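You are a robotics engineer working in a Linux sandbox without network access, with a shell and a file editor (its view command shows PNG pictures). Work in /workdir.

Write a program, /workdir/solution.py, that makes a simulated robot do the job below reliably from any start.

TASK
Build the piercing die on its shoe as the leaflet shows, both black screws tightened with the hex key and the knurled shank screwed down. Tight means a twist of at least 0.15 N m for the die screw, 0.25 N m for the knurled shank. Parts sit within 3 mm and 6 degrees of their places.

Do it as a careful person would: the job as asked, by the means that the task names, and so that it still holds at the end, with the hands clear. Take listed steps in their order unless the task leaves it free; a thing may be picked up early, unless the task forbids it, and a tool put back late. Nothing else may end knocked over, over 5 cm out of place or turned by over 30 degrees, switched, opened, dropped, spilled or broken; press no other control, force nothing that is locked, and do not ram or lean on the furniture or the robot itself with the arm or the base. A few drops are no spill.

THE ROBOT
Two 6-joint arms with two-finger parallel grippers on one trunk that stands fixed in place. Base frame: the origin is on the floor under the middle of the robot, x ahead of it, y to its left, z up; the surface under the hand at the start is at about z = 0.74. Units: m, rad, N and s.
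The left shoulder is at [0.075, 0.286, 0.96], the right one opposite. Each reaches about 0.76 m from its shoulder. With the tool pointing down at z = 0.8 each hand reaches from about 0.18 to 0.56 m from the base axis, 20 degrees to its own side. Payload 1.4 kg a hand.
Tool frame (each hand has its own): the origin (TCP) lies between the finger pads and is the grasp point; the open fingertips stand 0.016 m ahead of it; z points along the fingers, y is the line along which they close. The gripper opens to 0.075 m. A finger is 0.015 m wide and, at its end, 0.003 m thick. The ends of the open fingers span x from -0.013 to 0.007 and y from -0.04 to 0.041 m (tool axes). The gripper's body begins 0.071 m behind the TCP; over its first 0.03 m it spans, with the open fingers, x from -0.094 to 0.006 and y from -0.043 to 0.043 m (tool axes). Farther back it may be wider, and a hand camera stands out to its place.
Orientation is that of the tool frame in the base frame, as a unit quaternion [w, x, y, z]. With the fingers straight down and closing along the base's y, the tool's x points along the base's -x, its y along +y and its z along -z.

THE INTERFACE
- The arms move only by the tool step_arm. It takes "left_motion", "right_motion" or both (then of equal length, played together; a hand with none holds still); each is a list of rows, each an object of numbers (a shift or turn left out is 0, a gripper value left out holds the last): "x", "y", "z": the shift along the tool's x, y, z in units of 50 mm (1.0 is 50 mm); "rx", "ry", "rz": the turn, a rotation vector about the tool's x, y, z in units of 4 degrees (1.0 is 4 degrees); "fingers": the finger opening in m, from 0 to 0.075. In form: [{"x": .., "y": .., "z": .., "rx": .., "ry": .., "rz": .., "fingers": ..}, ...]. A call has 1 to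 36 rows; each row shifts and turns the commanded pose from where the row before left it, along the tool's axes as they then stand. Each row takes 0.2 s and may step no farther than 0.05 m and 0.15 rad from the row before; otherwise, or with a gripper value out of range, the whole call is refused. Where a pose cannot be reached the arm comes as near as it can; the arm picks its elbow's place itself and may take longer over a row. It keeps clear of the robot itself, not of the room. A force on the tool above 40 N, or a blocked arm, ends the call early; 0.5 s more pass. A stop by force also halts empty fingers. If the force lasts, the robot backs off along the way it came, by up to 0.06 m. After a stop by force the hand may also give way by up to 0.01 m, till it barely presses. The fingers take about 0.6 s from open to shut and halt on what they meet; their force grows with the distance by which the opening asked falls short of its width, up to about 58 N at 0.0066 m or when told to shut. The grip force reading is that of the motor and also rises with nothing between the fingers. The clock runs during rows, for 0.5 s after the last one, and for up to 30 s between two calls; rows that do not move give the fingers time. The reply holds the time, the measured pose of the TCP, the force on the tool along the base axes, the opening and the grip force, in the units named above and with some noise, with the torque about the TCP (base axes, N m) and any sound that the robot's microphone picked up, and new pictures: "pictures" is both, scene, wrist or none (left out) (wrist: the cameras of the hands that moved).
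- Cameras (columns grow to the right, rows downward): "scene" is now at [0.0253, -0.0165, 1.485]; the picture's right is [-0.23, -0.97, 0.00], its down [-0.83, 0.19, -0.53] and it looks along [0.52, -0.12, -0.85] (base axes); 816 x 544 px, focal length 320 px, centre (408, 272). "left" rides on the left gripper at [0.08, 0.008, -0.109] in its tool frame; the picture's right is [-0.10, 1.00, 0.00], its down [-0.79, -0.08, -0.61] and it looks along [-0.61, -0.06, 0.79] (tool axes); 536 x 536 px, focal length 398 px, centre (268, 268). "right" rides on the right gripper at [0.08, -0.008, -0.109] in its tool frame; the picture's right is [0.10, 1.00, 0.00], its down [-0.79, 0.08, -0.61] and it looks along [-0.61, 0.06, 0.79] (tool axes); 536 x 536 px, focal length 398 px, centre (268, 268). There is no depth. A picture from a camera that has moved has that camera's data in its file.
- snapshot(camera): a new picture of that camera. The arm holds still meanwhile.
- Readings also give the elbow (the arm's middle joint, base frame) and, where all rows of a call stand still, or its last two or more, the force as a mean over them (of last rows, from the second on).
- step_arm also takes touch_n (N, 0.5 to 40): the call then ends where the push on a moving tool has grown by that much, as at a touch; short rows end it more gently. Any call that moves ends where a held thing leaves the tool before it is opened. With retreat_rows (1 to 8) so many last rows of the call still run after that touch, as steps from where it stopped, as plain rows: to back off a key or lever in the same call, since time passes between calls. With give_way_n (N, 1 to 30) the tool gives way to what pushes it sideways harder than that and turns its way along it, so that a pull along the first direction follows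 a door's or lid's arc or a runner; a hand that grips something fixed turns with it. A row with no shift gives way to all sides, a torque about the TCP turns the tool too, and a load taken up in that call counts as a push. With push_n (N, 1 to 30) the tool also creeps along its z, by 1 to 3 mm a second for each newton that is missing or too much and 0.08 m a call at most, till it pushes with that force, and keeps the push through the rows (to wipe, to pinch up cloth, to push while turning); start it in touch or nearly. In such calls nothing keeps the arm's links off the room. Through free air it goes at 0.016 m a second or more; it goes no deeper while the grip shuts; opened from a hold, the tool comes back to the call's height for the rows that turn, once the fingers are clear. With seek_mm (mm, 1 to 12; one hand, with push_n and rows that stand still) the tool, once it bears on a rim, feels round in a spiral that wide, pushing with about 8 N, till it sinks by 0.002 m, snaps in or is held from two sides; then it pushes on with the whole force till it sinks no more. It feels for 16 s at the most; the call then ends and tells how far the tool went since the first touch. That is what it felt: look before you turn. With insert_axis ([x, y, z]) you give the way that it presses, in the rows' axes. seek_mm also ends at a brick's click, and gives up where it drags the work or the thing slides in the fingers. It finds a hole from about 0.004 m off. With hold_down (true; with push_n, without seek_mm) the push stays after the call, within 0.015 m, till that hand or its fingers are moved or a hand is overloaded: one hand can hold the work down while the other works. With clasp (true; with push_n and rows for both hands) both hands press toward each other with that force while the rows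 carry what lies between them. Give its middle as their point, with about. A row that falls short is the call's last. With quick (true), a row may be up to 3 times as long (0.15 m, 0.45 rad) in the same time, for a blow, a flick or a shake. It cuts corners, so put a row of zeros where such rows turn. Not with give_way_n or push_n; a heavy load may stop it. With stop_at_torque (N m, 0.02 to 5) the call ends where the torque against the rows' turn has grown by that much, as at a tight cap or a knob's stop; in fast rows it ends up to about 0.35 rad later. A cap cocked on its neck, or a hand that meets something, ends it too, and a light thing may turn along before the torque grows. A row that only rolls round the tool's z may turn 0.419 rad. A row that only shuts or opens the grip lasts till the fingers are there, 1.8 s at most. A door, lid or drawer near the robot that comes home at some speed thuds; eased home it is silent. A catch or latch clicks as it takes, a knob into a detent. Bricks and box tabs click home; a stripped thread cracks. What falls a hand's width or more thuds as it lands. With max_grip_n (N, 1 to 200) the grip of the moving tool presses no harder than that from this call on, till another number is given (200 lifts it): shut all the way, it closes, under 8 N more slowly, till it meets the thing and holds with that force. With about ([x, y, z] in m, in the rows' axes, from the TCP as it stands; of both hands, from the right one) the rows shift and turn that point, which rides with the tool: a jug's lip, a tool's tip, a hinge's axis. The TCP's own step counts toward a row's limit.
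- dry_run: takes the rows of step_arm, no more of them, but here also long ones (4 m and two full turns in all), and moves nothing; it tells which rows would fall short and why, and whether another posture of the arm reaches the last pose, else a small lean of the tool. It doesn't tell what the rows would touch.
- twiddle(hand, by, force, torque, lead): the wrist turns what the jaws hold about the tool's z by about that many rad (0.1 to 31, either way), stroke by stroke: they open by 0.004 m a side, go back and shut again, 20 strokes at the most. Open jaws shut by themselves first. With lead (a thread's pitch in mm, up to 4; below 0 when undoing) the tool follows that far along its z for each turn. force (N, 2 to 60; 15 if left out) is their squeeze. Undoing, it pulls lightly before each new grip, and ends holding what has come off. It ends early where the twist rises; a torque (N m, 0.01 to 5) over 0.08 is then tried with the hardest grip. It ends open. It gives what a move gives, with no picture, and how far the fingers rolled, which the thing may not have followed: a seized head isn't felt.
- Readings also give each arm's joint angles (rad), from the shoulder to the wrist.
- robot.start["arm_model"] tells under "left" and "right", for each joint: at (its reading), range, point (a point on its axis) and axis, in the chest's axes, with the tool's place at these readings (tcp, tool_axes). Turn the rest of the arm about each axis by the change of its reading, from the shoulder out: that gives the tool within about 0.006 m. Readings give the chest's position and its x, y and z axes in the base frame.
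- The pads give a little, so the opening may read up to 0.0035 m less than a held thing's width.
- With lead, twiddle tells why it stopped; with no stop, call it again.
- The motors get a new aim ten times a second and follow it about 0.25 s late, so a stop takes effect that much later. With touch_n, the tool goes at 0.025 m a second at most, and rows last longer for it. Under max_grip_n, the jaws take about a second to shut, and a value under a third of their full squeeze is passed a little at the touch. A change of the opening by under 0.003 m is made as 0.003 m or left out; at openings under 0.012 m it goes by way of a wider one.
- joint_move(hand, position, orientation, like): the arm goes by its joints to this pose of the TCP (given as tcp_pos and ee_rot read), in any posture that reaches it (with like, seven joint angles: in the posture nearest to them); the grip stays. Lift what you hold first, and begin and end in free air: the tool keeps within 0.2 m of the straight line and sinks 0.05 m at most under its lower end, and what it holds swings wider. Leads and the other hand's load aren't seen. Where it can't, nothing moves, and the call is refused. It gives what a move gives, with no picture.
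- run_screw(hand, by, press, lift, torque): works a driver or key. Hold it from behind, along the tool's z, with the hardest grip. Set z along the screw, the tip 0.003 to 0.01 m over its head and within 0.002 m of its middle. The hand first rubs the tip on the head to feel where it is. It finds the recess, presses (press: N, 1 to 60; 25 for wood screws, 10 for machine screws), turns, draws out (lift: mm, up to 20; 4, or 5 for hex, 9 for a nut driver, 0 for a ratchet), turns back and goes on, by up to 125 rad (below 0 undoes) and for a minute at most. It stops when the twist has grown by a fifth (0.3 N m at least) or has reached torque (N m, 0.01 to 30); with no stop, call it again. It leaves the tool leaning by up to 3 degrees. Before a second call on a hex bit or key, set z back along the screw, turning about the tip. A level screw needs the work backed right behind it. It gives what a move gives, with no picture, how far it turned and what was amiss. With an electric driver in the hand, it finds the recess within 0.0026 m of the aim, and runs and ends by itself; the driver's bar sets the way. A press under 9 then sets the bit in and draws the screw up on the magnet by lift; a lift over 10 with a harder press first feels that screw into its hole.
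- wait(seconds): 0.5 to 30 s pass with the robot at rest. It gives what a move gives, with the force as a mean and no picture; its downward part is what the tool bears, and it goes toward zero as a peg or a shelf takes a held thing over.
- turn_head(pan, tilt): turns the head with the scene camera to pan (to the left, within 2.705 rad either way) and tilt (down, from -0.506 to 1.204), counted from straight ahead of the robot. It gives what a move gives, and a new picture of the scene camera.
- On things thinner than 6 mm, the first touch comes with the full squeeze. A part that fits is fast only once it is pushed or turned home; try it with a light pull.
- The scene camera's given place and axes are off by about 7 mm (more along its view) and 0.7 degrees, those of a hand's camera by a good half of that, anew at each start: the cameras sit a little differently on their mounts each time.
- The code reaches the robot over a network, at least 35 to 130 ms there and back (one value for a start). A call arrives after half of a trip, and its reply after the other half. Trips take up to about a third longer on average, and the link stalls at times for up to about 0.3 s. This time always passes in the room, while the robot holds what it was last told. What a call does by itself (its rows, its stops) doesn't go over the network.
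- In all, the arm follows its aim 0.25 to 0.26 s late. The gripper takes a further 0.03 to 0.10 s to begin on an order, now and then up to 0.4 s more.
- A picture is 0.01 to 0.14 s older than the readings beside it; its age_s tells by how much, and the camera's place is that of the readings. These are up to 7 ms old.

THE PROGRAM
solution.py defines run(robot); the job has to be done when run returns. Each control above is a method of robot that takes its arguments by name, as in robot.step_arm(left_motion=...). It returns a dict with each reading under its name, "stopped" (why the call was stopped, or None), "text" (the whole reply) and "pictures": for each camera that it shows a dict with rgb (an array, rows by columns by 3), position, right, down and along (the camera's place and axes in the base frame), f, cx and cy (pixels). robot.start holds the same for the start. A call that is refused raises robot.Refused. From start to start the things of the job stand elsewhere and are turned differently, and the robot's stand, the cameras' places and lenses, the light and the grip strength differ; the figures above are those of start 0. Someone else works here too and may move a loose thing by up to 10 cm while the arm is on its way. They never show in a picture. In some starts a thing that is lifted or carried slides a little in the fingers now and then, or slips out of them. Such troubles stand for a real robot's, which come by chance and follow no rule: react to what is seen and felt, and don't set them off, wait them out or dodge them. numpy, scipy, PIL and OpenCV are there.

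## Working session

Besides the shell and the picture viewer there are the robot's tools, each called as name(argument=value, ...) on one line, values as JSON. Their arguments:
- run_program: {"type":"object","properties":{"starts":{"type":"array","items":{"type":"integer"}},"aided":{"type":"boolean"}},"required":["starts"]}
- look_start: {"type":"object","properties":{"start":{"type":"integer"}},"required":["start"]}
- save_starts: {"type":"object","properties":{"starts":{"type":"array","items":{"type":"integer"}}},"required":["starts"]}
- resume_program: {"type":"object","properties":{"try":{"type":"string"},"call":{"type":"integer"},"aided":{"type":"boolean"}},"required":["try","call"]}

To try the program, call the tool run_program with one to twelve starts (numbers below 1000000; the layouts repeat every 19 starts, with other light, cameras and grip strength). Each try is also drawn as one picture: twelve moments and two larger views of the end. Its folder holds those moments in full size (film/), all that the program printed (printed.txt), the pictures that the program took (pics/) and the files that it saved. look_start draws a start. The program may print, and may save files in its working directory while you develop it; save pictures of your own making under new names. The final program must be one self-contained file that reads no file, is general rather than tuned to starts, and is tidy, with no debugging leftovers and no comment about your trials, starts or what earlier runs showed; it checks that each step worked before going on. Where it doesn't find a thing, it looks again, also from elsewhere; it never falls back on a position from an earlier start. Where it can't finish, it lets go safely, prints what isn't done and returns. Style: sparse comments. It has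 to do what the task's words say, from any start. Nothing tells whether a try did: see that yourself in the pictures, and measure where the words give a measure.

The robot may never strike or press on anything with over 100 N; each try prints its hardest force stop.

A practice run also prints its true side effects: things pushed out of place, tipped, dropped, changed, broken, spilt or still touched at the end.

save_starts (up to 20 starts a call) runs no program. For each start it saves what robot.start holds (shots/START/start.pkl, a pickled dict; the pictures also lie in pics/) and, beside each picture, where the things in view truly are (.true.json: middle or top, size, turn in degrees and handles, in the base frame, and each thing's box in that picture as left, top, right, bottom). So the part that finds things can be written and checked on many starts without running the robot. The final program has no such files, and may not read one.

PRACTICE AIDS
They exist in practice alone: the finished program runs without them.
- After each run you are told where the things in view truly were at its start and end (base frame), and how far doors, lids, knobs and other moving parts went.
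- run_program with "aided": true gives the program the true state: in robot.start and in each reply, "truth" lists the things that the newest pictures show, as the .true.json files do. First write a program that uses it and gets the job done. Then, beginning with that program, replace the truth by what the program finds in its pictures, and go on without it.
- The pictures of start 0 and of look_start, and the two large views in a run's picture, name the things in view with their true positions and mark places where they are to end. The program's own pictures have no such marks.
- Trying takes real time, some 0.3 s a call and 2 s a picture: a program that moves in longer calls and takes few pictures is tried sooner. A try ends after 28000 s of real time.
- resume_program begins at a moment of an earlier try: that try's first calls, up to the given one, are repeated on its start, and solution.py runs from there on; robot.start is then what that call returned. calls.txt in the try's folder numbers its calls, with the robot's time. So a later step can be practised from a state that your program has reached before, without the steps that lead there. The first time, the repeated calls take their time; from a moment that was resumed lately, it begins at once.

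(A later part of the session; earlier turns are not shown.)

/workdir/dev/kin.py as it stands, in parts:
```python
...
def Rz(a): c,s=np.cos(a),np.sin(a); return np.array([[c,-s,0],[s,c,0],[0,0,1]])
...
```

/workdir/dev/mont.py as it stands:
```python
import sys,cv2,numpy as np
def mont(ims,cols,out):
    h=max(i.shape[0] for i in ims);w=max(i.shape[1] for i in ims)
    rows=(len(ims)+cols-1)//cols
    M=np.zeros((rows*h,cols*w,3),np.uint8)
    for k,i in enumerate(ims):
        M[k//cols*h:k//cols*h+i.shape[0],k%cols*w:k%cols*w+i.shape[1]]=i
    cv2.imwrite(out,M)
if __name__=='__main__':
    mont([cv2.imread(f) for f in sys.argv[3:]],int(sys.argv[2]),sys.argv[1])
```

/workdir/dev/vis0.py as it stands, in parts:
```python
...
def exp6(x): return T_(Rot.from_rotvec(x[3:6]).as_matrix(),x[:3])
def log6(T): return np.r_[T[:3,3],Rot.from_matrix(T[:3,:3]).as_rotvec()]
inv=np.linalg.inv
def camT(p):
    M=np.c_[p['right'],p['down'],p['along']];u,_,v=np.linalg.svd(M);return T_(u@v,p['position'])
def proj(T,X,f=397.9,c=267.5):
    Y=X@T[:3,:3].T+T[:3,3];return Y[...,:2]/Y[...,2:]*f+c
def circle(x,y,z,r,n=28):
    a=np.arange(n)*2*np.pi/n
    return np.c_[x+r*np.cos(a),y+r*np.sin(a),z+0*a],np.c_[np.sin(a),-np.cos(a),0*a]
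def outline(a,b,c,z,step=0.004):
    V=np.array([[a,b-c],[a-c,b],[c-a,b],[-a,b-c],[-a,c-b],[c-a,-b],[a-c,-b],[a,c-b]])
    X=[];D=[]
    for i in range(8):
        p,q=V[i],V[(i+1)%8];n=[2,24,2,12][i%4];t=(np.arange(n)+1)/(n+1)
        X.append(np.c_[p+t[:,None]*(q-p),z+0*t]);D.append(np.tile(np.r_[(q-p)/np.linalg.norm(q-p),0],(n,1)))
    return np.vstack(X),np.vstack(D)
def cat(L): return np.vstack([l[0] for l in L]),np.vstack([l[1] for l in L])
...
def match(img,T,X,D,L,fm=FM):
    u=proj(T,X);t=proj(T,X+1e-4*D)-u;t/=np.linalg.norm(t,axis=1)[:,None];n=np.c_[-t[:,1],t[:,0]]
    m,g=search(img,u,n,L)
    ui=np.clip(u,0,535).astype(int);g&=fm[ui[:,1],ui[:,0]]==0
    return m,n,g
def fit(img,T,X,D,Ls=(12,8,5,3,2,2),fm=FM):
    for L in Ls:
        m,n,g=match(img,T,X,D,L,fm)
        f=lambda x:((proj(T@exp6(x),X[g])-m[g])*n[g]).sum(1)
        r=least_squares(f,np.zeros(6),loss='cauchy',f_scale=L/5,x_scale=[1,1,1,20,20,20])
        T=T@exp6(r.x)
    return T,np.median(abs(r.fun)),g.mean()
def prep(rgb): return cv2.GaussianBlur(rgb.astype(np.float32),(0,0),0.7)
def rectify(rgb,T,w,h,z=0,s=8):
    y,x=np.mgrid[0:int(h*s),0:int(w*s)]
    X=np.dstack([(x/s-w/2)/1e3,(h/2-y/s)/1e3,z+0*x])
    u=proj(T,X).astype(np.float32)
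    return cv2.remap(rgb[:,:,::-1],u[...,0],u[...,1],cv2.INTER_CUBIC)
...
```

run_program(starts=[1,20,39,58])

```text
start 1: the program ran to its end; ended at 164 s after 94 calls; force stops 0; side effects: none; picture: runs/006_start1/film.png
truly, at the start (base frame, m): guide pillar middle [0.493, 0.22, 0.801], turned -90.0 degrees; dowel pin middle [0.571, 0.049, 0.757], turned -74.0 degrees; die button middle [0.655, 0.178, 0.752], turned 39.0 degrees; die spring middle [0.592, -0.161, 0.765], turned 62.0 degrees; punch middle [0.355, -0.022, 0.764], turned 161.0 degrees; guide pillar middle [0.493, 0.17, 0.801], turned -90.0 degrees; dowel pin middle [0.605, 0.137, 0.757], turned 37.0 degrees; die button middle [0.375, 0.023, 0.752], turned -173.0 degrees; die spring middle [0.535, -0.288, 0.765], turned 70.0 degrees; guide bush middle [0.48, -0.378, 0.753], turned -77.0 degrees; punch middle [0.273, -0.118, 0.764], turned -120.0 degrees; die block middle [0.356, -0.33, 0.748], turned 153.0 degrees; punch plate middle [0.361, -0.175, 0.749], turned 80.0 degrees; die screw middle [0.599, -0.094, 0.745], turned 7.0 degrees; die screw middle [0.57, 0.097, 0.745], turned -115.0 degrees; knurled shank middle [0.651, 0.09, 0.759], turned 116.0 degrees
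truly, at the end (base frame, m): guide pillar middle [0.493, 0.22, 0.801], turned -90.0 degrees; dowel pin middle [0.571, 0.049, 0.757], turned -74.0 degrees; die button middle [0.655, 0.178, 0.752], turned 39.0 degrees; die spring middle [0.592, -0.161, 0.765], turned 62.0 degrees; guide bush middle [0.35, -0.593, 0.753], turned 149.0 degrees; punch middle [0.355, -0.022, 0.764], turned 161.0 degrees; guide pillar middle [0.493, 0.17, 0.801], turned -90.0 degrees; dowel pin middle [0.605, 0.137, 0.757], turned 37.0 degrees; die button middle [0.375, 0.023, 0.752], turned -173.0 degrees; die spring middle [0.535, -0.288, 0.765], turned 70.0 degrees; guide bush middle [0.48, -0.378, 0.753], turned -77.0 degrees; punch middle [0.273, -0.118, 0.764], turned -120.0 degrees; die block middle [0.356, -0.33, 0.748], turned 153.0 degrees; punch plate middle [0.361, -0.175, 0.749], turned 80.0 degrees; die screw middle [0.599, -0.094, 0.745], turned 7.0 degrees; die screw middle [0.57, 0.097, 0.745], turned -115.0 degrees
 -1.1] [0.2 0.1 0.3] [0.5, -0.2, -1.8] [] 111.5 0.2
GO left [0.4223 0.0094 0.8966] [-0.8 -0.1  1.3] [0.3 0.1 0.2] [0.0, -0.8, 2.6] [] 112.5 0.6
GO left [0.4223 0.0094 0.8766] [-0.6 -0.4  1.7] [0.1 0.  0.2] [0.3, -0.2, 2.0] [] 113.4 0.3
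GO left [0.4223 0.0094 0.8966] [-0.8 -0.1 -1.8] [0.2 0.1 0.1] [-0.3, -0.6, -2.0] [] 114.4 0.6
GO left [0.4391 0.1351 0.8875] [ 0.  -0.3  1. ] [-0.4  0.2  0. ] [-3.7, 2.7, 0.2] [] 116.5 0.9
GO left [0.4492 0.1728 0.9292] [ 1.6 -1.1  0.1] [ 0.4 -0.2  0.1] [5.1, -1.0, -0.4] [] 117.7 0.6
GO left [0.4211 0.177  0.9281] [-0.2  0.5 -0.8] [ 0.4  0.3 -0.7] [1.1, -1.0, -0.1] [] 119.9 0.9
GO left [0.3918 0.2157 0.8989] [-0.8  0.4 -0.8] [ 0.3  0.1 -0.5] [2.8, 0.2, 0.2] [] 121.2 0.7
GO left [0.4661 0.2332 0.8897] [ 0.4 -0.4  1.3] [ 0.  -0.   0.1] [-5.4, 0.0, -0.4] [] 123.4 0.9
GO left [0.3494 0.18   0.8943] [-0.2  0.6  0.4] [ 0.2  0.3 -0.7] [2.1, -1.4, 0.3] [] 126.2 1.2
GO left [0.3897 0.0527 0.913 ] [0.4 0.9 1.3] [ 0.2 -0.1 -0.2] [-3.9, 3.5, -1.3] [] 129.3 1.1
GO left [0.4325 0.1275 0.9433] [-0.1  0.6  0.7] [ 0.2 -0.1  0.2] [-3.7, 1.0, -2.5] [] 130.9 0.7
GO left [0.4634 0.1828 0.8896] [-0.4  0.9  0.8] [ 0.5 -0.2  0.1] [-5.4, 0.5, -0.6] [] 132.2 0.7
GO left [0.3649 0.2477 0.9047] [ 0.5  0.3 -0.5] [0.1 0.6 0.2] [2.2, -0.2, 0.2] [] 136.8 1.6
GO left [0.377  0.1141 0.9208] [ 2. -0. -0.] [-0.  -0.1 -0.6] [-4.2, 2.9, -1.0] [] 140.4 1.2
GO left [0.429  0.1291 0.9061] [-0.4 -1.3 -0.1] [-0.4  0.1  0.2] [2.5, -1.8, 0.3] [] 144.1 1.3
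GO left [0.4142 0.1093 0.8954] [-1.5 -1.2  0. ] [-0.3  0.2 -0.6] [4.1, -2.0, 0.2] [] 148.3 1.6
GO left [0.4385 0.1728 0.9174] [ 0.5  0.2 -0. ] [0.2 0.1 0.1] [-1.9, 0.3, -0.8] [] 152.7 1.4
GO left [0.4385 0.1928 0.9174] [-1.1  1.1  0.2] [0.1 0.1 0. ] [4.7, -2.7, 0.0] [] 153.6 0.3
GO left [0.4385 0.1728 0.9174] [-0.7  1.4  1.3] [-0.1 -0.4 -0.6] [-2.7, 1.1, 0.2] [] 154.6 0.7
GO left [0.4385 0.1528 0.9174] [-0.6  2.3  1.9] [-0.1 -0.3 -0.7] [-3.8, 2.2, -0.9] [] 155.8 0.3
GO left [0.4385 0.1728 0.9174] [-1.1  2.1  1.3] [ 0.   0.1 -0.1] [4.2, -1.8, 1.2] [] 156.7 0.7
GO left [0.4385 0.1728 0.9374] [-0.5  1.7 -0.1] [ 0.   0.1 -0.1] [0.0, -0.5, -1.6] [] 157.7 0.3
GO left [0.4385 0.1728 0.9174] [-0.4  1.2  2.5] [-0.1 -0.1 -0.2] [1.9, -0.7, 1.5] [] 158.7 0.6
GO left [0.4385 0.1728 0.8974] [0.4 0.3 3.1] [-0.1 -0.4 -0.1] [0.3, 0.6, 1.3] [] 159.6 0.3
GO left [0.4385 0.1728 0.9174] [ 0.5  0.8 -2.1] [ 0.   0.1 -0.1] [-0.1, 0.2, -2.1] [] 160.6 0.6
GO left [0.35 0.2  0.93] [-0.1 -0.5  0.5] [-0.3  0.1 -0.7] [2.2, -0.9, 0.9] [] 163.5 0.8

start 20: the program ran to its end; ended at 171 s after 94 calls; force stops 0; side effects: none; picture: runs/006_start20/film.png
truly, at the start (base frame, m): dowel pin middle [0.571, 0.049, 0.757], turned -74.0 degrees; die button middle [0.655, 0.178, 0.752], turned 39.0 degrees; die spring middle [0.592, -0.161, 0.765], turned 62.0 degrees; punch middle [0.355, -0.022, 0.764], turned 161.0 degrees; guide pillar middle [0.493, 0.17, 0.801], turned -90.0 degrees; dowel pin middle [0.605, 0.137, 0.757], turned 37.0 degrees; die button middle [0.375, 0.023, 0.752], turned -173.0 degrees; die spring middle [0.535, -0.288, 0.765], turned 70.0 degrees; guide bush middle [0.48, -0.378, 0.753], turned -77.0 degrees; punch middle [0.273, -0.118, 0.764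], turned -120.0 degrees; die block middle [0.356, -0.33, 0.748], turned 153.0 degrees; punch plate middle [0.361, -0.175, 0.749], turned 80.0 degrees; die screw middle [0.599, -0.094, 0.745], turned 7.0 degrees; die screw middle [0.57, 0.097, 0.745], turned -115.0 degrees; knurled shank middle [0.651, 0.09, 0.759], turned 116.0 degrees; red hex key middle [0.568, -0.49, 0.805], turned -90.0 degrees
truly, at the end (base frame, m): guide pillar middle [0.493, 0.22, 0.801], turned -90.0 degrees; dowel pin middle [0.571, 0.049, 0.757], turned -74.0 degrees; die button middle [0.655, 0.178, 0.752], turned 39.0 degrees; die spring middle [0.592, -0.161, 0.765], turned 62.0 degrees; guide bush middle [0.35, -0.593, 0.753], turned 149.0 degrees; punch middle [0.355, -0.022, 0.764], turned 161.0 degrees; guide pillar middle [0.493, 0.17, 0.801], turned -90.0 degrees; dowel pin middle [0.605, 0.137, 0.757], turned 37.0 degrees; die button middle [0.375, 0.023, 0.752], turned -173.0 degrees; die spring middle [0.535, -0.288, 0.765], turned 70.0 degrees; guide bush middle [0.48, -0.378, 0.753], turned -77.0 degrees; punch middle [0.273, -0.118, 0.764], turned -120.0 degrees; die block middle [0.356, -0.33, 0.748], turned 153.0 degrees; punch plate middle [0.361, -0.175, 0.749], turned 80.0 degrees; die screw middle [0.599, -0.094, 0.745], turned 7.0 degrees; die screw middle [0.57, 0.097, 0.745], turned -115.0 degrees
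.8 -2.9] [0.1 0.2 0.4] [0.9, -0.9, -2.7] [] 117.5 0.3
GO left [0.4223 0.0094 0.8966] [0.3 1.1 0.6] [0.1 0.2 0.4] [-0.5, 0.0, 1.4] [] 118.5 0.6
GO left [0.4223 0.0094 0.8766] [0.5 0.3 1.3] [0.1 0.2 0.4] [-0.2, 0.1, 1.3] [] 119.5 0.3
GO left [0.4223 0.0094 0.8966] [-0.3  0.5 -3.4] [0.2 0.1 0.3] [0.1, -0.3, -2.7] [] 120.6 0.6
GO left [0.4391 0.1351 0.8875] [-0.9 -0.4  0.6] [-0.4  0.3  0.6] [1.5, -2.2, 1.7] [] 122.8 0.9
GO left [0.4492 0.1728 0.9292] [-0.5  0.6 -2.1] [0.4 0.1 0.3] [3.2, -1.2, 0.1] [] 124.1 0.7
GO left [0.4211 0.177  0.9281] [-0.3  0.3 -1.8] [ 0.5  0.5 -0.7] [4.3, -1.9, 0.9] [] 126.3 0.9
GO left [0.3918 0.2157 0.8989] [-0.1  1.2 -0.5] [ 0.7  0.1 -0.1] [3.6, 0.4, -0.6] [] 127.8 0.7
GO left [0.4661 0.2332 0.8897] [-0.7 -1.1 -0.3] [ 0.1 -0.   0.4] [-5.1, -1.2, -0.7] [] 130.0 0.9
GO left [0.3494 0.18   0.8943] [-1.5 -0.3 -1.1] [-0.1  0.3 -0.4] [2.2, -1.3, -0.5] [] 132.8 1.0
GO left [0.3897 0.0527 0.913 ] [-0.5  1.3 -0.1] [ 0.2 -0.1 -0.4] [-2.5, 3.2, -0.2] [] 136.1 1.1
GO left [0.4325 0.1275 0.9433] [ 0.5  0.6 -0.9] [ 0.2 -0.5  0.2] [-5.7, 1.9, -1.2] [] 137.7 0.7
GO left [0.4634 0.1828 0.8896] [ 1.5 -0.  -0.6] [ 0.2 -0.1  0.2] [-5.7, -0.1, -0.1] [] 139.2 0.7
GO left [0.3649 0.2477 0.9047] [ 0.4  0.5 -1. ] [0.1 0.5 0.3] [2.1, -1.0, 0.9] [] 143.8 1.5
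GO left [0.377  0.1141 0.9208] [0.  0.1 0.9] [-0.2 -0.1 -0.5] [-2.3, 1.6, 0.1] [] 147.5 1.2
GO left [0.429  0.1291 0.9061] [-0.4 -0.4 -0.4] [-0.4  0.1  0.3] [3.3, -1.9, 0.5] [] 151.3 1.4
GO left [0.4142 0.1093 0.8954] [-0.9 -0.4 -1.2] [-0.2  0.3 -0.6] [4.0, -2.0, 0.3] [] 155.6 1.5
GO left [0.4385 0.1728 0.9174] [ 0.1 -0.1 -0.4] [ 0.   0.2 -0.1] [-3.3, 1.3, -0.5] [] 160.0 1.5
GO left [0.4385 0.1928 0.9174] [ 0.2 -0.  -0.8] [0.2 0.5 0. ] [3.8, -2.1, 0.9] [] 161.0 0.3
GO left [0.4385 0.1728 0.9174] [ 1.9  0.6 -0. ] [ 0.   0.1 -0.6] [-3.5, 1.5, -1.3] [] 162.1 0.6
GO left [0.4385 0.1528 0.9174] [ 3.  -0.2  0.5] [-0.1 -0.  -0.6] [-4.4, 1.6, -1.4] [] 163.1 0.3
GO left [0.4385 0.1728 0.9174] [ 0.4 -0.2 -0.5] [ 0.2  0.5 -0.1] [3.4, -3.0, 1.2] [] 164.1 0.7
GO left [0.4385 0.1728 0.9374] [ 1.7 -0.4 -1.1] [0.1 0.3 0. ] [1.5, -1.2, -1.2] [] 165.2 0.4
GO left [0.4385 0.1728 0.9174] [ 1.   0.8 -0.1] [ 0.1  0.3 -0.1] [2.5, -1.5, -0.2] [] 166.2 0.6
GO left [0.4385 0.1728 0.8974] [1.1 0.7 0.7] [ 0.   0.2 -0.1] [-0.5, -0.5, 1.1] [] 167.3 0.3
GO left [0.4385 0.1728 0.9174] [ 0.5  0.8 -1.5] [ 0.1  0.3 -0.1] [0.2, -0.9, -1.5] [] 168.3 0.7
GO left [0.35 0.2  0.93] [-0.4  0.   0.6] [-0.2  0.2 -0.5] [2.1, -1.1, 1.2] [] 171.3 0.8

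start 39: the program ran to its end; ended at 167 s after 94 calls; force stops 0; side effects: none; picture: runs/006_start39/film.png
truly, at the start (base frame, m): guide pillar middle [0.493, 0.22, 0.801], turned -90.0 degrees; dowel pin middle [0.571, 0.049, 0.757], turned -74.0 degrees; die button middle [0.655, 0.178, 0.752], turned 39.0 degrees; die spring middle [0.592, -0.161, 0.765], turned 62.0 degrees; punch middle [0.355, -0.022, 0.764], turned 161.0 degrees; guide pillar middle [0.493, 0.17, 0.801], turned -90.0 degrees; dowel pin middle [0.605, 0.137, 0.757], turned 37.0 degrees; die button middle [0.375, 0.023, 0.752], turned -173.0 degrees; guide bush middle [0.48, -0.378, 0.753], turned -77.0 degrees; punch middle [0.273, -0.118, 0.764], turned -120.0 degrees; die block middle [0.356, -0.33, 0.748], turned 153.0 degrees; punch plate middle [0.361, -0.175, 0.749], turned 80.0 degrees; die screw middle [0.599, -0.094, 0.745], turned 7.0 degrees; die screw middle [0.57, 0.097, 0.745], turned -115.0 degrees; knurled shank middle [0.651, 0.09, 0.759], turned 116.0 degrees
truly, at the end (base frame, m): guide pillar middle [0.493, 0.22, 0.801], turned -90.0 degrees; dowel pin middle [0.571, 0.049, 0.757], turned -74.0 degrees; die button middle [0.655, 0.178, 0.752], turned 39.0 degrees; die spring middle [0.592, -0.161, 0.765], turned 62.0 degrees; guide bush middle [0.35, -0.593, 0.753], turned 149.0 degrees; punch middle [0.355, -0.022, 0.764], turned 161.0 degrees; guide pillar middle [0.493, 0.17, 0.801], turned -90.0 degrees; dowel pin middle [0.605, 0.137, 0.757], turned 37.0 degrees; die button middle [0.375, 0.023, 0.752], turned -173.0 degrees; die spring middle [0.535, -0.288, 0.765], turned 70.0 degrees; guide bush middle [0.48, -0.378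, 0.753], turned -77.0 degrees; punch middle [0.273, -0.118, 0.764], turned -120.0 degrees; die block middle [0.356, -0.33, 0.748], turned 153.0 degrees; punch plate middle [0.361, -0.175, 0.749], turned 80.0 degrees; die screw middle [0.599, -0.094, 0.745], turned 7.0 degrees; die screw middle [0.57, 0.097, 0.745], turned -115.0 degrees
] [0.3 0.  0.1] [0.0, 0.4, -1.9] [] 114.2 0.3
GO left [0.4223 0.0094 0.8966] [-0.5  0.7  0.2] [0.3 0.  0.1] [0.2, 0.7, 1.0] [] 115.2 0.6
GO left [0.4223 0.0094 0.8766] [ 0.   0.9 -0. ] [ 0.2 -0.1  0.1] [-1.4, -0.9, 1.6] [] 116.2 0.3
GO left [0.4223 0.0094 0.8966] [ 0.3  0.3 -2.9] [0.3 0.  0.1] [0.0, 0.3, -1.1] [] 117.2 0.6
GO left [0.4391 0.1351 0.8875] [-0.7 -1.8  0.5] [-0.3  0.   0.3] [-3.8, 2.7, -0.5] [] 119.5 0.9
GO left [0.4492 0.1728 0.9292] [ 0.9  0.3 -1. ] [ 0.6 -0.   0.4] [0.0, -0.1, -1.3] [] 120.7 0.7
GO left [0.4211 0.177  0.9281] [ 0.   0.4 -0.8] [ 0.5  0.1 -0.5] [3.8, -1.7, -0.2] [] 122.9 1.0
GO left [0.3918 0.2157 0.8989] [-0.2  1.4 -0.9] [ 0.8 -0.1 -0.1] [-0.3, -1.0, -0.9] [] 124.3 0.7
GO left [0.4661 0.2332 0.8897] [ 0.6 -0.5  0.3] [ 0.2 -0.2  0.2] [-1.6, -0.1, 0.1] [] 126.5 1.0
GO left [0.3494 0.18   0.8943] [-0.7  0.3 -1. ] [ 0.2  0.  -0.2] [2.7, -1.4, 0.6] [] 129.3 1.1
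GO left [0.3897 0.0527 0.913 ] [-0.1  0.1 -0.6] [ 0.3 -0.3 -0.2] [-3.8, 4.7, -1.7] [] 132.6 1.1
GO left [0.4325 0.1275 0.9433] [0.7 0.  0.7] [ 0.3 -0.3 -0. ] [-2.6, 0.9, -0.2] [] 134.2 0.7
GO left [0.4634 0.1828 0.8896] [1.3 0.9 0.3] [ 0.3 -0.4  0.1] [-5.9, -0.5, -0.1] [] 135.6 0.7
GO left [0.3649 0.2477 0.9047] [-0.2  0.7 -0.6] [0.3 0.1 0.1] [1.8, -0.9, 0.4] [] 140.2 1.4
GO left [0.377  0.1141 0.9208] [-0.9 -0.1 -0.2] [-0.  -0.1 -0.4] [1.0, -0.6, -0.3] [] 143.8 1.2
GO left [0.429  0.1291 0.9061] [-0.4 -1.3  0.6] [-0.2 -0.3  0. ] [1.0, 0.6, 0.7] [] 147.6 1.4
GO left [0.4142 0.1093 0.8954] [-1.  -0.7 -0.9] [-0.1  0.3 -0.6] [3.0, -1.7, -0.4] [] 151.8 1.3
GO left [0.4385 0.1728 0.9174] [ 0.5 -0.2 -1.3] [ 0.3 -0.   0.1] [0.4, 0.2, -0.6] [] 156.2 1.4
GO left [0.4385 0.1928 0.9174] [-0.7  0.1 -0.8] [0.3 0.2 0.1] [3.5, -2.0, 0.3] [] 157.2 0.3
GO left [0.4385 0.1728 0.9174] [ 0.5 -0.9  0.5] [ 0.  -0.3 -0.5] [-3.5, 2.4, -0.7] [] 158.2 0.7
GO left [0.4385 0.1528 0.9174] [ 1.  -0.9  0.5] [ 0.  -0.3 -0.5] [-4.1, 1.8, -1.0] [] 159.3 0.3
GO left [0.4385 0.1728 0.9174] [-0.2 -0.5 -1.5] [0.2 0.3 0.1] [4.0, -1.7, 0.9] [] 160.3 0.7
GO left [0.4385 0.1728 0.9374] [-0.6 -0.8 -1.1] [0.2 0.2 0. ] [0.7, 0.2, -1.0] [] 161.3 0.4
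GO left [0.4385 0.1728 0.9174] [-0.3 -0.6  1.2] [ 0.1 -0.   0.1] [1.5, -0.9, 0.6] [] 162.3 0.6
GO left [0.4385 0.1728 0.8974] [-1.1 -0.   2. ] [ 0.2 -0.1  0.1] [0.6, -0.1, 2.4] [] 163.3 0.3
GO left [0.4385 0.1728 0.9174] [-0.  -0.2 -1.6] [ 0.3 -0.   0.1] [-1.2, 0.0, -0.8] [] 164.3 0.7
GO left [0.35 0.2  0.93] [ 0.  -0.1 -0.4] [-0.2  0.1 -0.8] [2.1, -1.3, 0.9] [] 167.3 0.8

start 58: the program ran to its end; ended at 165 s after 94 calls; force stops 0; side effects: none; picture: runs/006_start58/film.png
truly, at the start (base frame, m): guide pillar middle [0.493, 0.22, 0.801], turned -90.0 degrees; dowel pin middle [0.571, 0.05, 0.757], turned -74.0 degrees; die button middle [0.655, 0.178, 0.752], turned 39.0 degrees; die spring middle [0.592, -0.161, 0.765], turned 62.0 degrees; punch middle [0.355, -0.022, 0.764], turned 161.0 degrees; guide pillar middle [0.493, 0.17, 0.801], turned -90.0 degrees; dowel pin middle [0.605, 0.138, 0.757], turned 37.0 degrees; die button middle [0.375, 0.023, 0.752], turned -173.0 degrees; die spring middle [0.535, -0.287, 0.765], turned 70.0 degrees; guide bush middle [0.48, -0.377, 0.753], turned -77.0 degrees; punch middle [0.273, -0.118, 0.764], turned -120.0 degrees; die block middle [0.356, -0.33, 0.748], turned 153.0 degrees; punch plate middle [0.361, -0.175, 0.749], turned 80.0 degrees; die screw middle [0.599, -0.094, 0.745], turned 7.0 degrees; die screw middle [0.57, 0.098, 0.745], turned -115.0 degrees; knurled shank middle [0.651, 0.091, 0.759], turned 116.0 degrees
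truly, at the end (base frame, m): guide pillar middle [0.493, 0.22, 0.801], turned -90.0 degrees; dowel pin middle [0.571, 0.05, 0.757], turned -74.0 degrees; die button middle [0.655, 0.178, 0.752], turned 39.0 degrees; die spring middle [0.592, -0.161, 0.765], turned 62.0 degrees; guide bush middle [0.35, -0.592, 0.753], turned 149.0 degrees; punch middle [0.355, -0.022, 0.764], turned 161.0 degrees; guide pillar middle [0.493, 0.17, 0.801], turned -90.0 degrees; dowel pin middle [0.605, 0.138, 0.757], turned 37.0 degrees; die button middle [0.375, 0.023, 0.752], turned -173.0 degrees; die spring middle [0.535, -0.287, 0.765], turned 70.0 degrees; guide bush middle [0.48, -0.377, 0.753], turned -77.0 degrees; punch middle [0.273, -0.118, 0.764], turned -120.0 degrees; die block middle [0.356, -0.33, 0.748], turned 153.0 degrees; punch plate middle [0.361, -0.175, 0.749], turned 80.0 degrees; die screw middle [0.599, -0.094, 0.745], turned 7.0 degrees; die screw middle [0.57, 0.098, 0.745], turned -115.0 degrees
2 0.2] [0.2, 0.7, -2.1] [] 112.7 0.2
GO left [0.4223 0.0094 0.8966] [-0.9  1.4  0.1] [0.3 0.2 0.3] [0.1, 0.2, 2.0] [] 113.6 0.6
GO left [0.4223 0.0094 0.8766] [-1.5  0.8 -0.1] [0.2 0.1 0.1] [-1.5, 0.7, 1.2] [] 114.6 0.3
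GO left [0.4223 0.0094 0.8966] [-1.3  0.9 -2.8] [0.3 0.2 0.2] [0.1, -0.1, -1.3] [] 115.6 0.7
GO left [0.4391 0.1351 0.8875] [-0.4 -1.2 -0.5] [-0.5  0.2  0.1] [-0.1, 0.0, 1.0] [] 117.8 1.0
GO left [0.4492 0.1728 0.9292] [-0.6  0.5 -1.3] [ 0.6 -0.1  0.2] [0.5, -0.3, -1.8] [] 119.0 0.7
GO left [0.4211 0.177  0.9281] [-0.5  0.8 -1.1] [ 0.5  0.2 -0.6] [3.6, -1.1, 0.8] [] 121.2 0.9
GO left [0.3918 0.2157 0.8989] [-1.2  1.  -0.6] [ 0.9 -0.1 -0.4] [4.2, -0.5, 0.5] [] 122.5 0.7
GO left [0.4661 0.2332 0.8897] [-0.1  0.   0.5] [ 0.3 -0.1  0. ] [-3.8, 0.2, -0.4] [] 124.7 0.9
GO left [0.3494 0.18   0.8943] [-1.  -0.2 -1.1] [-0.2  0.5 -0.6] [2.6, -1.2, 0.3] [] 127.5 1.2
GO left [0.3897 0.0527 0.913 ] [-0.3  0.6 -1.9] [ 0.1 -0.1 -0.5] [-2.9, 4.4, -1.2] [] 130.7 1.1
GO left [0.4325 0.1275 0.9433] [ 0.1  1.4 -1. ] [ 0.4 -0.3 -0. ] [-5.5, 1.0, -0.5] [] 132.3 0.7
GO left [0.4634 0.1828 0.8896] [ 0.7  1.1 -0.2] [ 0.4 -0.  -0.1] [-0.4, 0.1, 1.3] [] 133.7 0.6
GO left [0.3649 0.2477 0.9047] [-1.5  0.7 -0.3] [0.2 0.1 0.2] [3.1, -0.4, 0.9] [] 138.2 1.4
GO left [0.377  0.1141 0.9208] [ 0.4 -0.  -0.2] [-0.2 -0.  -0.7] [-3.1, 2.6, -1.6] [] 141.8 1.2
GO left [0.429  0.1291 0.9061] [-0.  -1.3 -0. ] [-0.3 -0.1  0.2] [-0.7, 0.5, 0.9] [] 145.6 1.4
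GO left [0.4142 0.1093 0.8954] [-1.1 -0.3 -1.8] [-0.2  0.5 -0.9] [3.7, -2.1, 0.1] [] 149.8 1.5
GO left [0.4385 0.1728 0.9174] [-0.3 -0.1 -1.7] [ 0.3 -0.  -0.1] [2.7, -1.2, 0.6] [] 154.2 1.5
GO left [0.4385 0.1928 0.9174] [-0.7  0.1 -2.1] [ 0.3  0.2 -0.1] [1.4, -0.9, -0.8] [] 155.2 0.3
GO left [0.4385 0.1728 0.9174] [ 0.4  0.4 -0.8] [ 0.  -0.3 -0.6] [-5.0, 2.7, -0.4] [] 156.2 0.6
GO left [0.4385 0.1528 0.9174] [-0.4 -0.3  0.2] [ 0.  -0.3 -0.6] [-4.8, 2.0, -1.0] [] 157.2 0.4
GO left [0.4385 0.1728 0.9174] [-1.6 -0.1 -0.9] [ 0.3  0.2 -0.1] [0.7, -1.1, -0.5] [] 158.1 0.7
GO left [0.4385 0.1728 0.9374] [-0.3 -1.1 -0.5] [ 0.1 -0.  -0.1] [-0.6, 1.5, -0.6] [] 159.1 0.3
GO left [0.4385 0.1728 0.9174] [-0.6 -0.5  1.1] [ 0.2  0.1 -0.1] [-3.6, 1.9, 0.0] [] 160.1 0.7
GO left [0.4385 0.1728 0.8974] [-0.1 -0.6  1.3] [ 0.2 -0.1 -0.1] [0.3, -0.1, 1.7] [] 161.1 0.3
GO left [0.4385 0.1728 0.9174] [ 0.4 -1.1 -1.4] [ 0.2  0.1 -0.2] [0.9, -0.3, -1.2] [] 162.0 0.6
GO left [0.35 0.2  0.93] [-0.2 -1.1 -1.1] [-0.   0.4 -0.8] [3.4, -2.3, 0.7] [] 165.0 0.8
```

```bash
cd /workdir; ls runs; python3 - <<'E'
import cv2,pickle,sys,glob
sys.path.insert(0,'dev')
from mont import mont
ims=[]
for f in sorted(glob.glob('runs/00[6-9]*/log.pkl')):
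    L=pickle.load(open(f,'rb'))
    P=[r['pictures']['left']['rgb'][:400,:,::-1] for r in L if 'left' in r['pictures'] and r['tgt']=='K']
    ims+=P[:3]
mont(ims,3,'v/a.png')
E
```

```text
002_start1
003_start1
004_start1
005_start1
006_start1
006_start20
006_start39
006_start58
```

View /workdir/v/a.png

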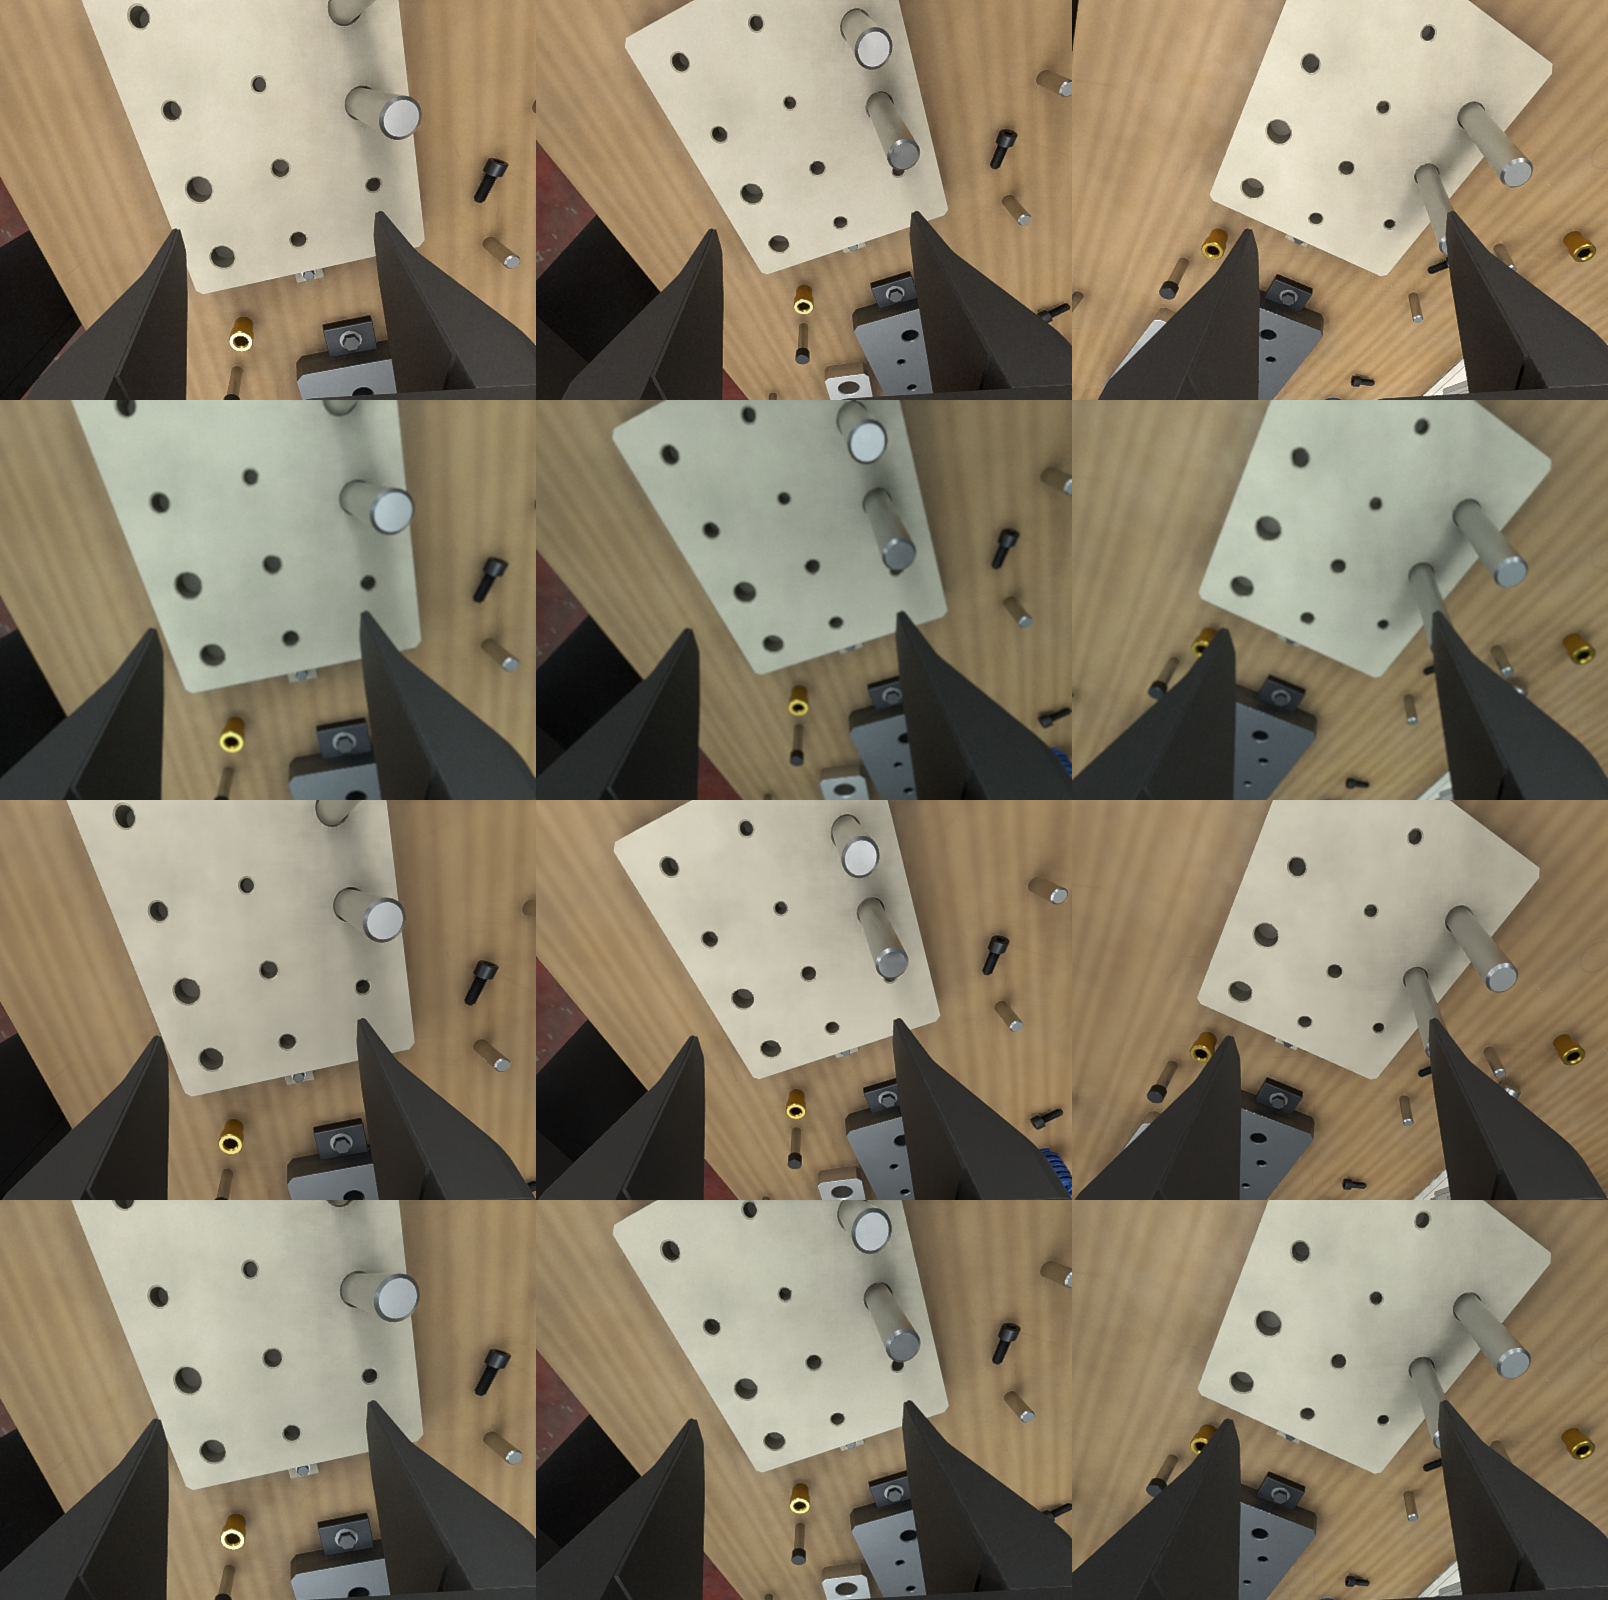

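```bash
cd /workdir; cat > dev/g3.py <<'E'
from vis0 import *
import pickle
from mont import mont
L=pickle.load(open('runs/006_start1/log.pkl','rb'))
R=[r for r in L if 'left' in r['pictures'] and r['tgt']=='K']
def pnp(X,u):
    ok,r,t=cv2.solvePnP(np.array(X,float),np.array(u,float),np.array([[397.9,0,267.5],[0,397.9,267.5],[0,0,1]]),None,flags=cv2.SOLVEPNP_SQPNP)
    return exp6(np.r_[t.ravel(),r.ravel()])
p=R[1]['pictures']['left']
T=pnp([[.075,.05,0],[.025,.05,0],[-.025,.05,0],[-.075,.05,0],[.075,0,0],[.025,0,0],[-.025,0,0],[-.075,0,0]],np.array([[680,61],[719,134],[751,193],[778,243],[756,22],[790,102],[817,167],[840,222]])-[536,0])
K=camT(p)@T;print(log6(K))
a=rectify(p['rgb'],T,260,200,s=4)
ims=[a]
for r in R[3:6]:
    p=r['pictures']['left'];ims.append(rectify(p['rgb'],inv(camT(p))@K,260,200,s=4))
mont(ims,2,'v/a.png')
E
python3 dev/g3.py
```

```text
[ 0.4448  0.1613  0.7673  0.1299 -0.0303  1.4861]
```

View /workdir/v/a.png

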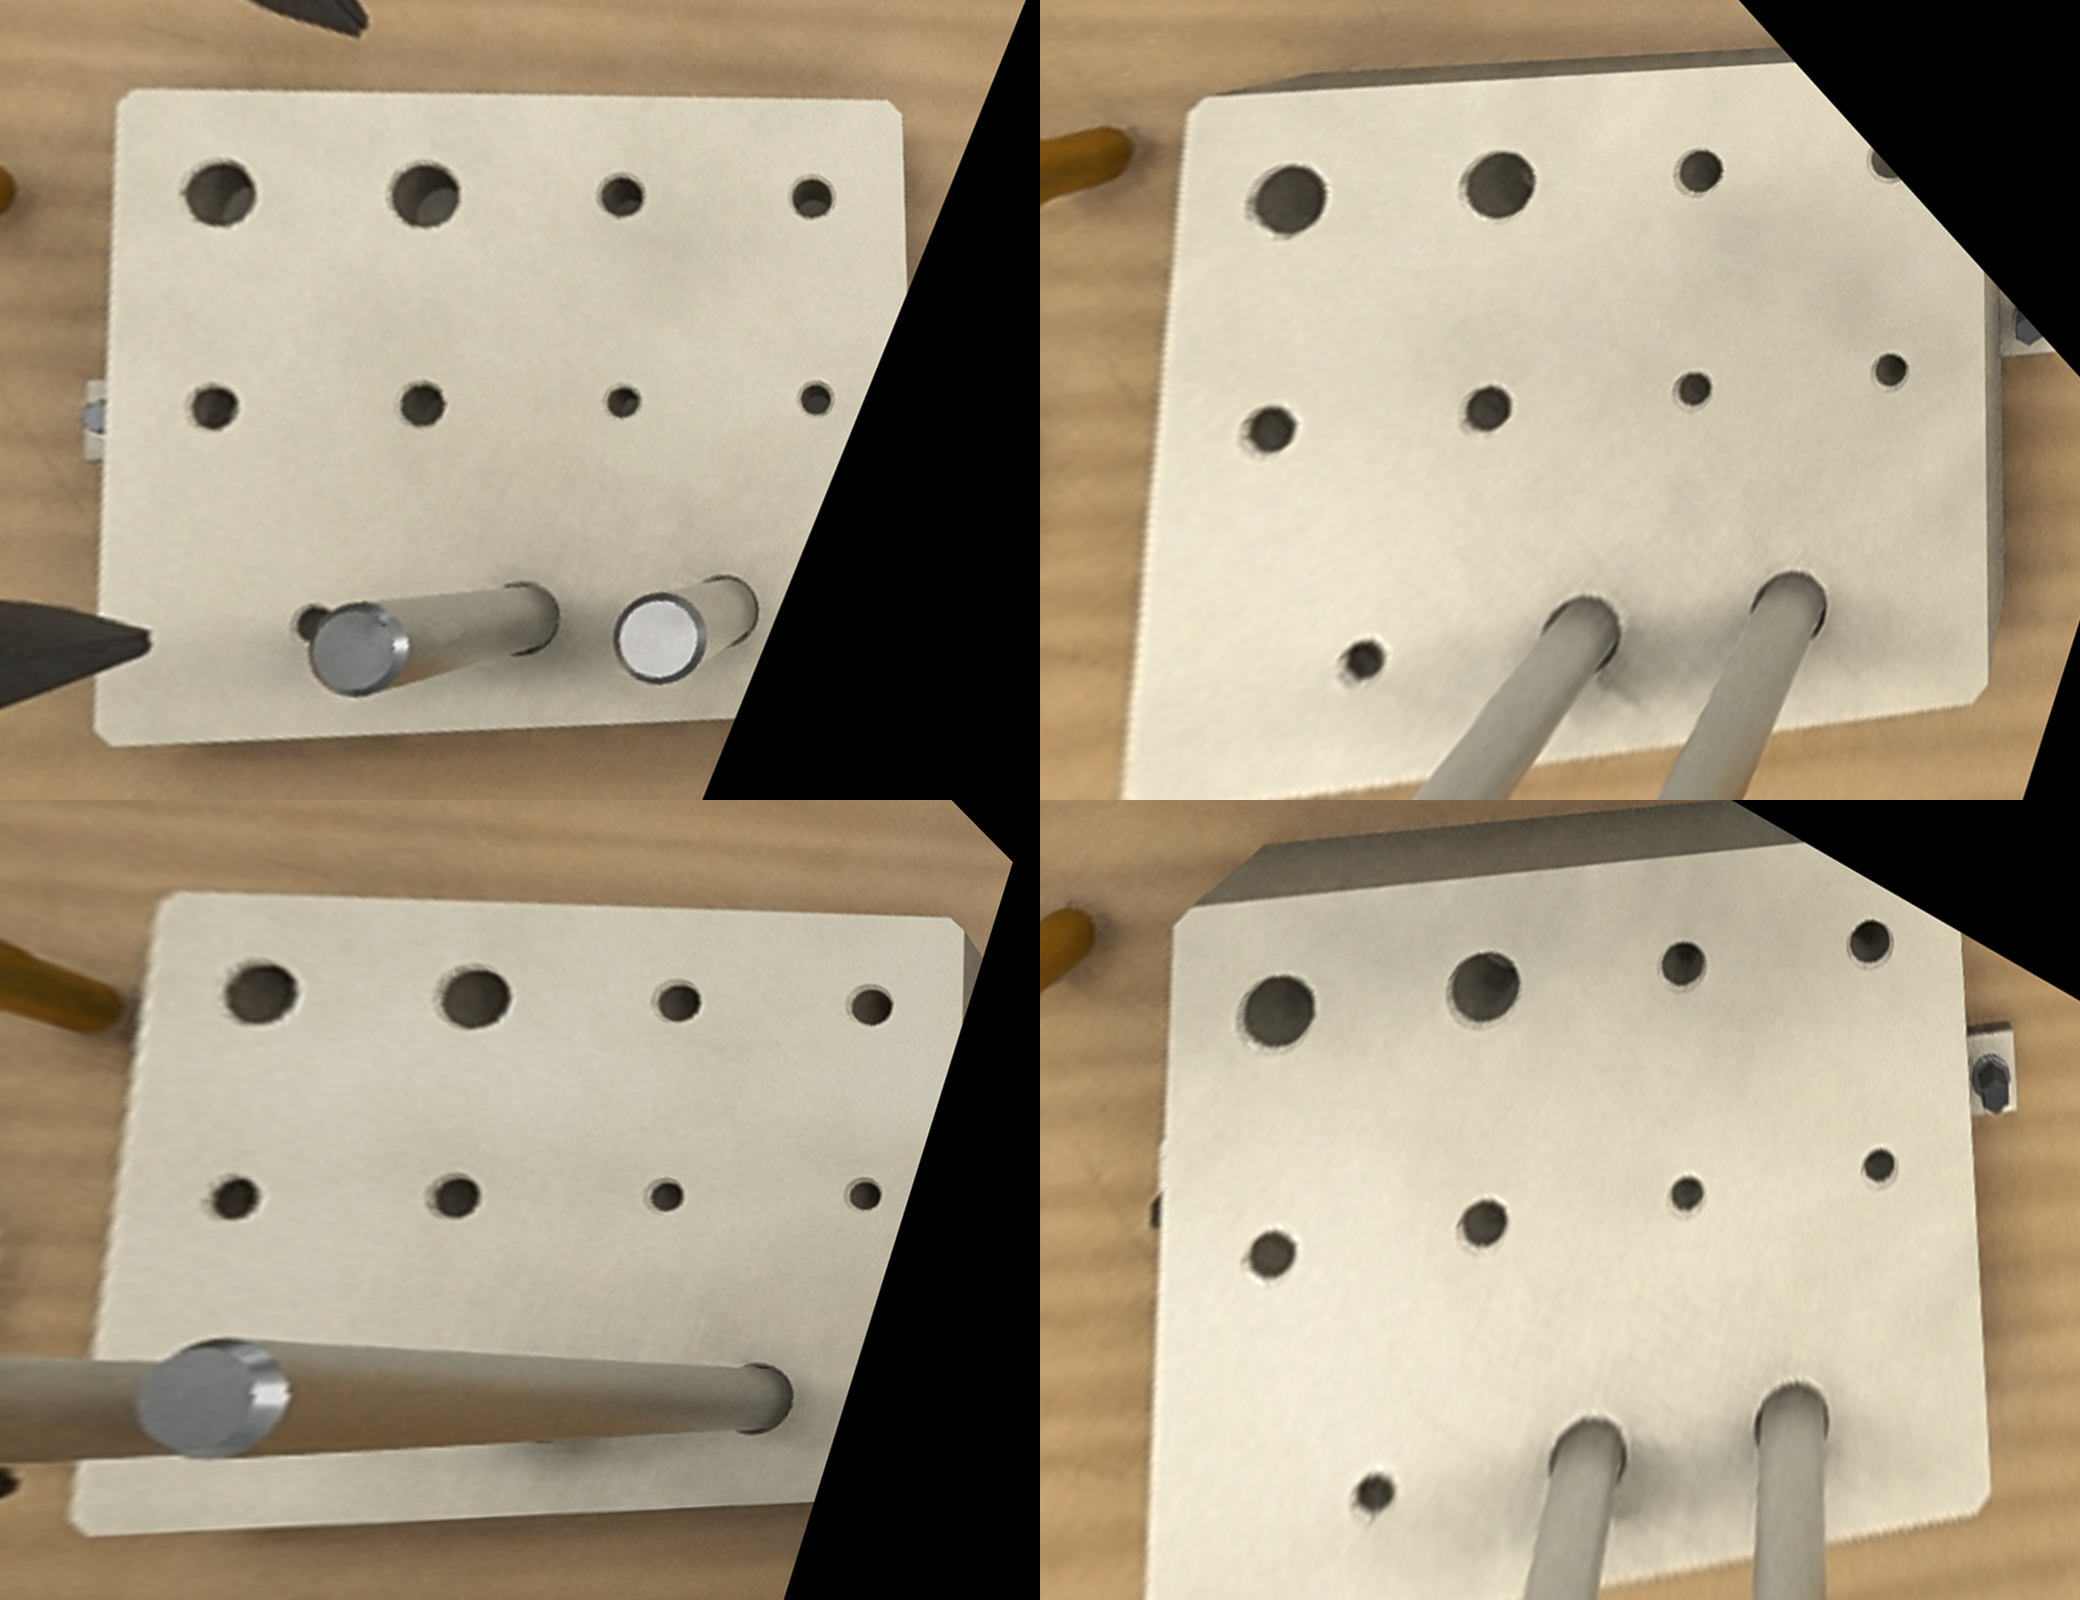

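```bash
cd /workdir; cat > dev/g4.py <<'E'
from vis0 import *
import pickle
from mont import mont
L=pickle.load(open('runs/006_start1/log.pkl','rb'))
R=[r for r in L if 'left' in r['pictures'] and r['tgt']=='K'][:14]
def pnp(X,u):
    ok,r,t=cv2.solvePnP(np.array(X,float),np.array(u,float),np.array([[397.9,0,267.5],[0,397.9,267.5],[0,0,1]]),None,flags=cv2.SOLVEPNP_SQPNP)
    return exp6(np.r_[t.ravel(),r.ravel()])
P=[r['pictures']['left'] for r in R];p=P[1]
w=.055
T=pnp([[.075,w,0],[.025,w,0],[-.025,w,0],[-.075,w,0],[.075,0,0],[.025,0,0],[-.025,0,0],[-.075,0,0]],np.array([[680,61],[719,134],[751,193],[778,243],[756,22],[790,102],[817,167],[840,222]])-[536,0])
def model(g):
    return cat([outline(g[0],g[1],g[2],0),circle(-.075,g[3],0,g[4]),circle(-.025,g[3],0,g[4]),circle(.025,g[3],0,g[5]),circle(.075,g[3],0,g[5]),circle(-.075,0,0,g[6]),circle(-.025,0,0,g[6]),circle(.025,0,0,g[7]),circle(.075,0,0,g[7]),circle(g[8],-g[3],0,g[9])])
g=np.array([.1,.0825,.004,w,.0085,.0053,.0053,.004,-.05,.0045])
X,D=model(g)
FM=FM[:,::-1].copy()
T,e,_=fit(prep(p['rgb']),T,X,D,fm=FM)
K=camT(p)@T;print(log6(K))
I=[prep(p['rgb']) for p in P];Ts=[]
for p,im in zip(P,I):
    T,e,gg=fit(im,inv(camT(p))@K,X,D,Ls=(20,14,8,5,3,2),fm=FM);Ts.append(T);print(round(e,2),end=' ')
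for it in range(3):
    X,D=model(g)
    M=[match(im,T,X,D,2,FM) for im,T in zip(I,Ts)]
    def f(x):
        X,D=model(x[:10]);o=[]
        for i,(m,n,gg) in enumerate(M):
            w=np.ones(len(X));w[80:]=0.3
            o.append((((proj(Ts[i]@exp6(x[10+6*i:16+6*i]),X)-m)*n).sum(1)*w)[gg])
        return np.concatenate(o)
    r=least_squares(f,np.r_[g,np.zeros(6*len(P))],loss='cauchy',f_scale=.3,x_scale='jac')
    Ts=[T@exp6(r.x[10+6*i:16+6*i]) for i,T in enumerate(Ts)]
    g=r.x[:10];print(g*1e3,np.median(abs(r.fun)))
for i,p in enumerate(P):
    S2=camT(p)@Ts[i]
    print(S2[:3,3],np.degrees(Rot.from_matrix(Rz(-np.pi/2)@S2[:3,:3]).as_rotvec()))
E
python3 dev/g4.py
```

```text
[ 0.4443  0.1593  0.7576 -0.0134 -0.0058  1.5119]
0.17 0.15 0.19 0.22 0.19 0.24 0.87 0.17 0.8 0.25 0.18 0.23 1.02 0.14 [100.1025  82.5623   3.939   54.9907   8.4375   5.3777   5.3971   3.9946 -49.9726   4.3653] 0.08540561368445722
[100.1048  82.5472   3.9359  54.9852   8.4395   5.373    5.3942   4.     -49.9641   4.3514] 0.0906604493770537
[100.1104  82.5455   3.9681  54.9865   8.4394   5.3708   5.393    3.999  -49.9662   4.3579] 0.09073973260253512
[0.4443 0.162  0.7569] [-0.1928  0.1418 -3.1866]
[0.4443 0.1593 0.7578] [-0.8281  0.2643 -3.3622]
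[0.4486 0.1645 0.7573] [-1.38    0.3453 -3.0651]
[0.4503 0.1635 0.76  ] [-2.1776 -0.4884 -2.9249]
[0.4412 0.1615 0.7573] [-1.5637  0.0208 -3.1018]
[0.4518 0.1665 0.7642] [-1.6202 -0.7702 -2.4198]
[0.4401 0.1601 0.7619] [ 0.2868 -3.1986 -3.0301]
[0.4399 0.1712 0.7555] [-1.4802  0.1571 -3.3638]
[0.4411 0.169  0.756 ] [16.8739 -0.2697 -3.1465]
[0.4503 0.1636 0.7627] [-2.2901 -1.1654 -2.5523]
[0.4462 0.1701 0.7592] [-1.1653 -0.4164 -3.1075]
[0.4454 0.1623 0.7573] [-0.5351  0.1149 -3.4801]
[0.4423 0.1627 0.7639] [ 1.606  -2.762  -2.0659]
[0.4463 0.1625 0.7574] [-0.9754  0.1811 -3.2314]
```

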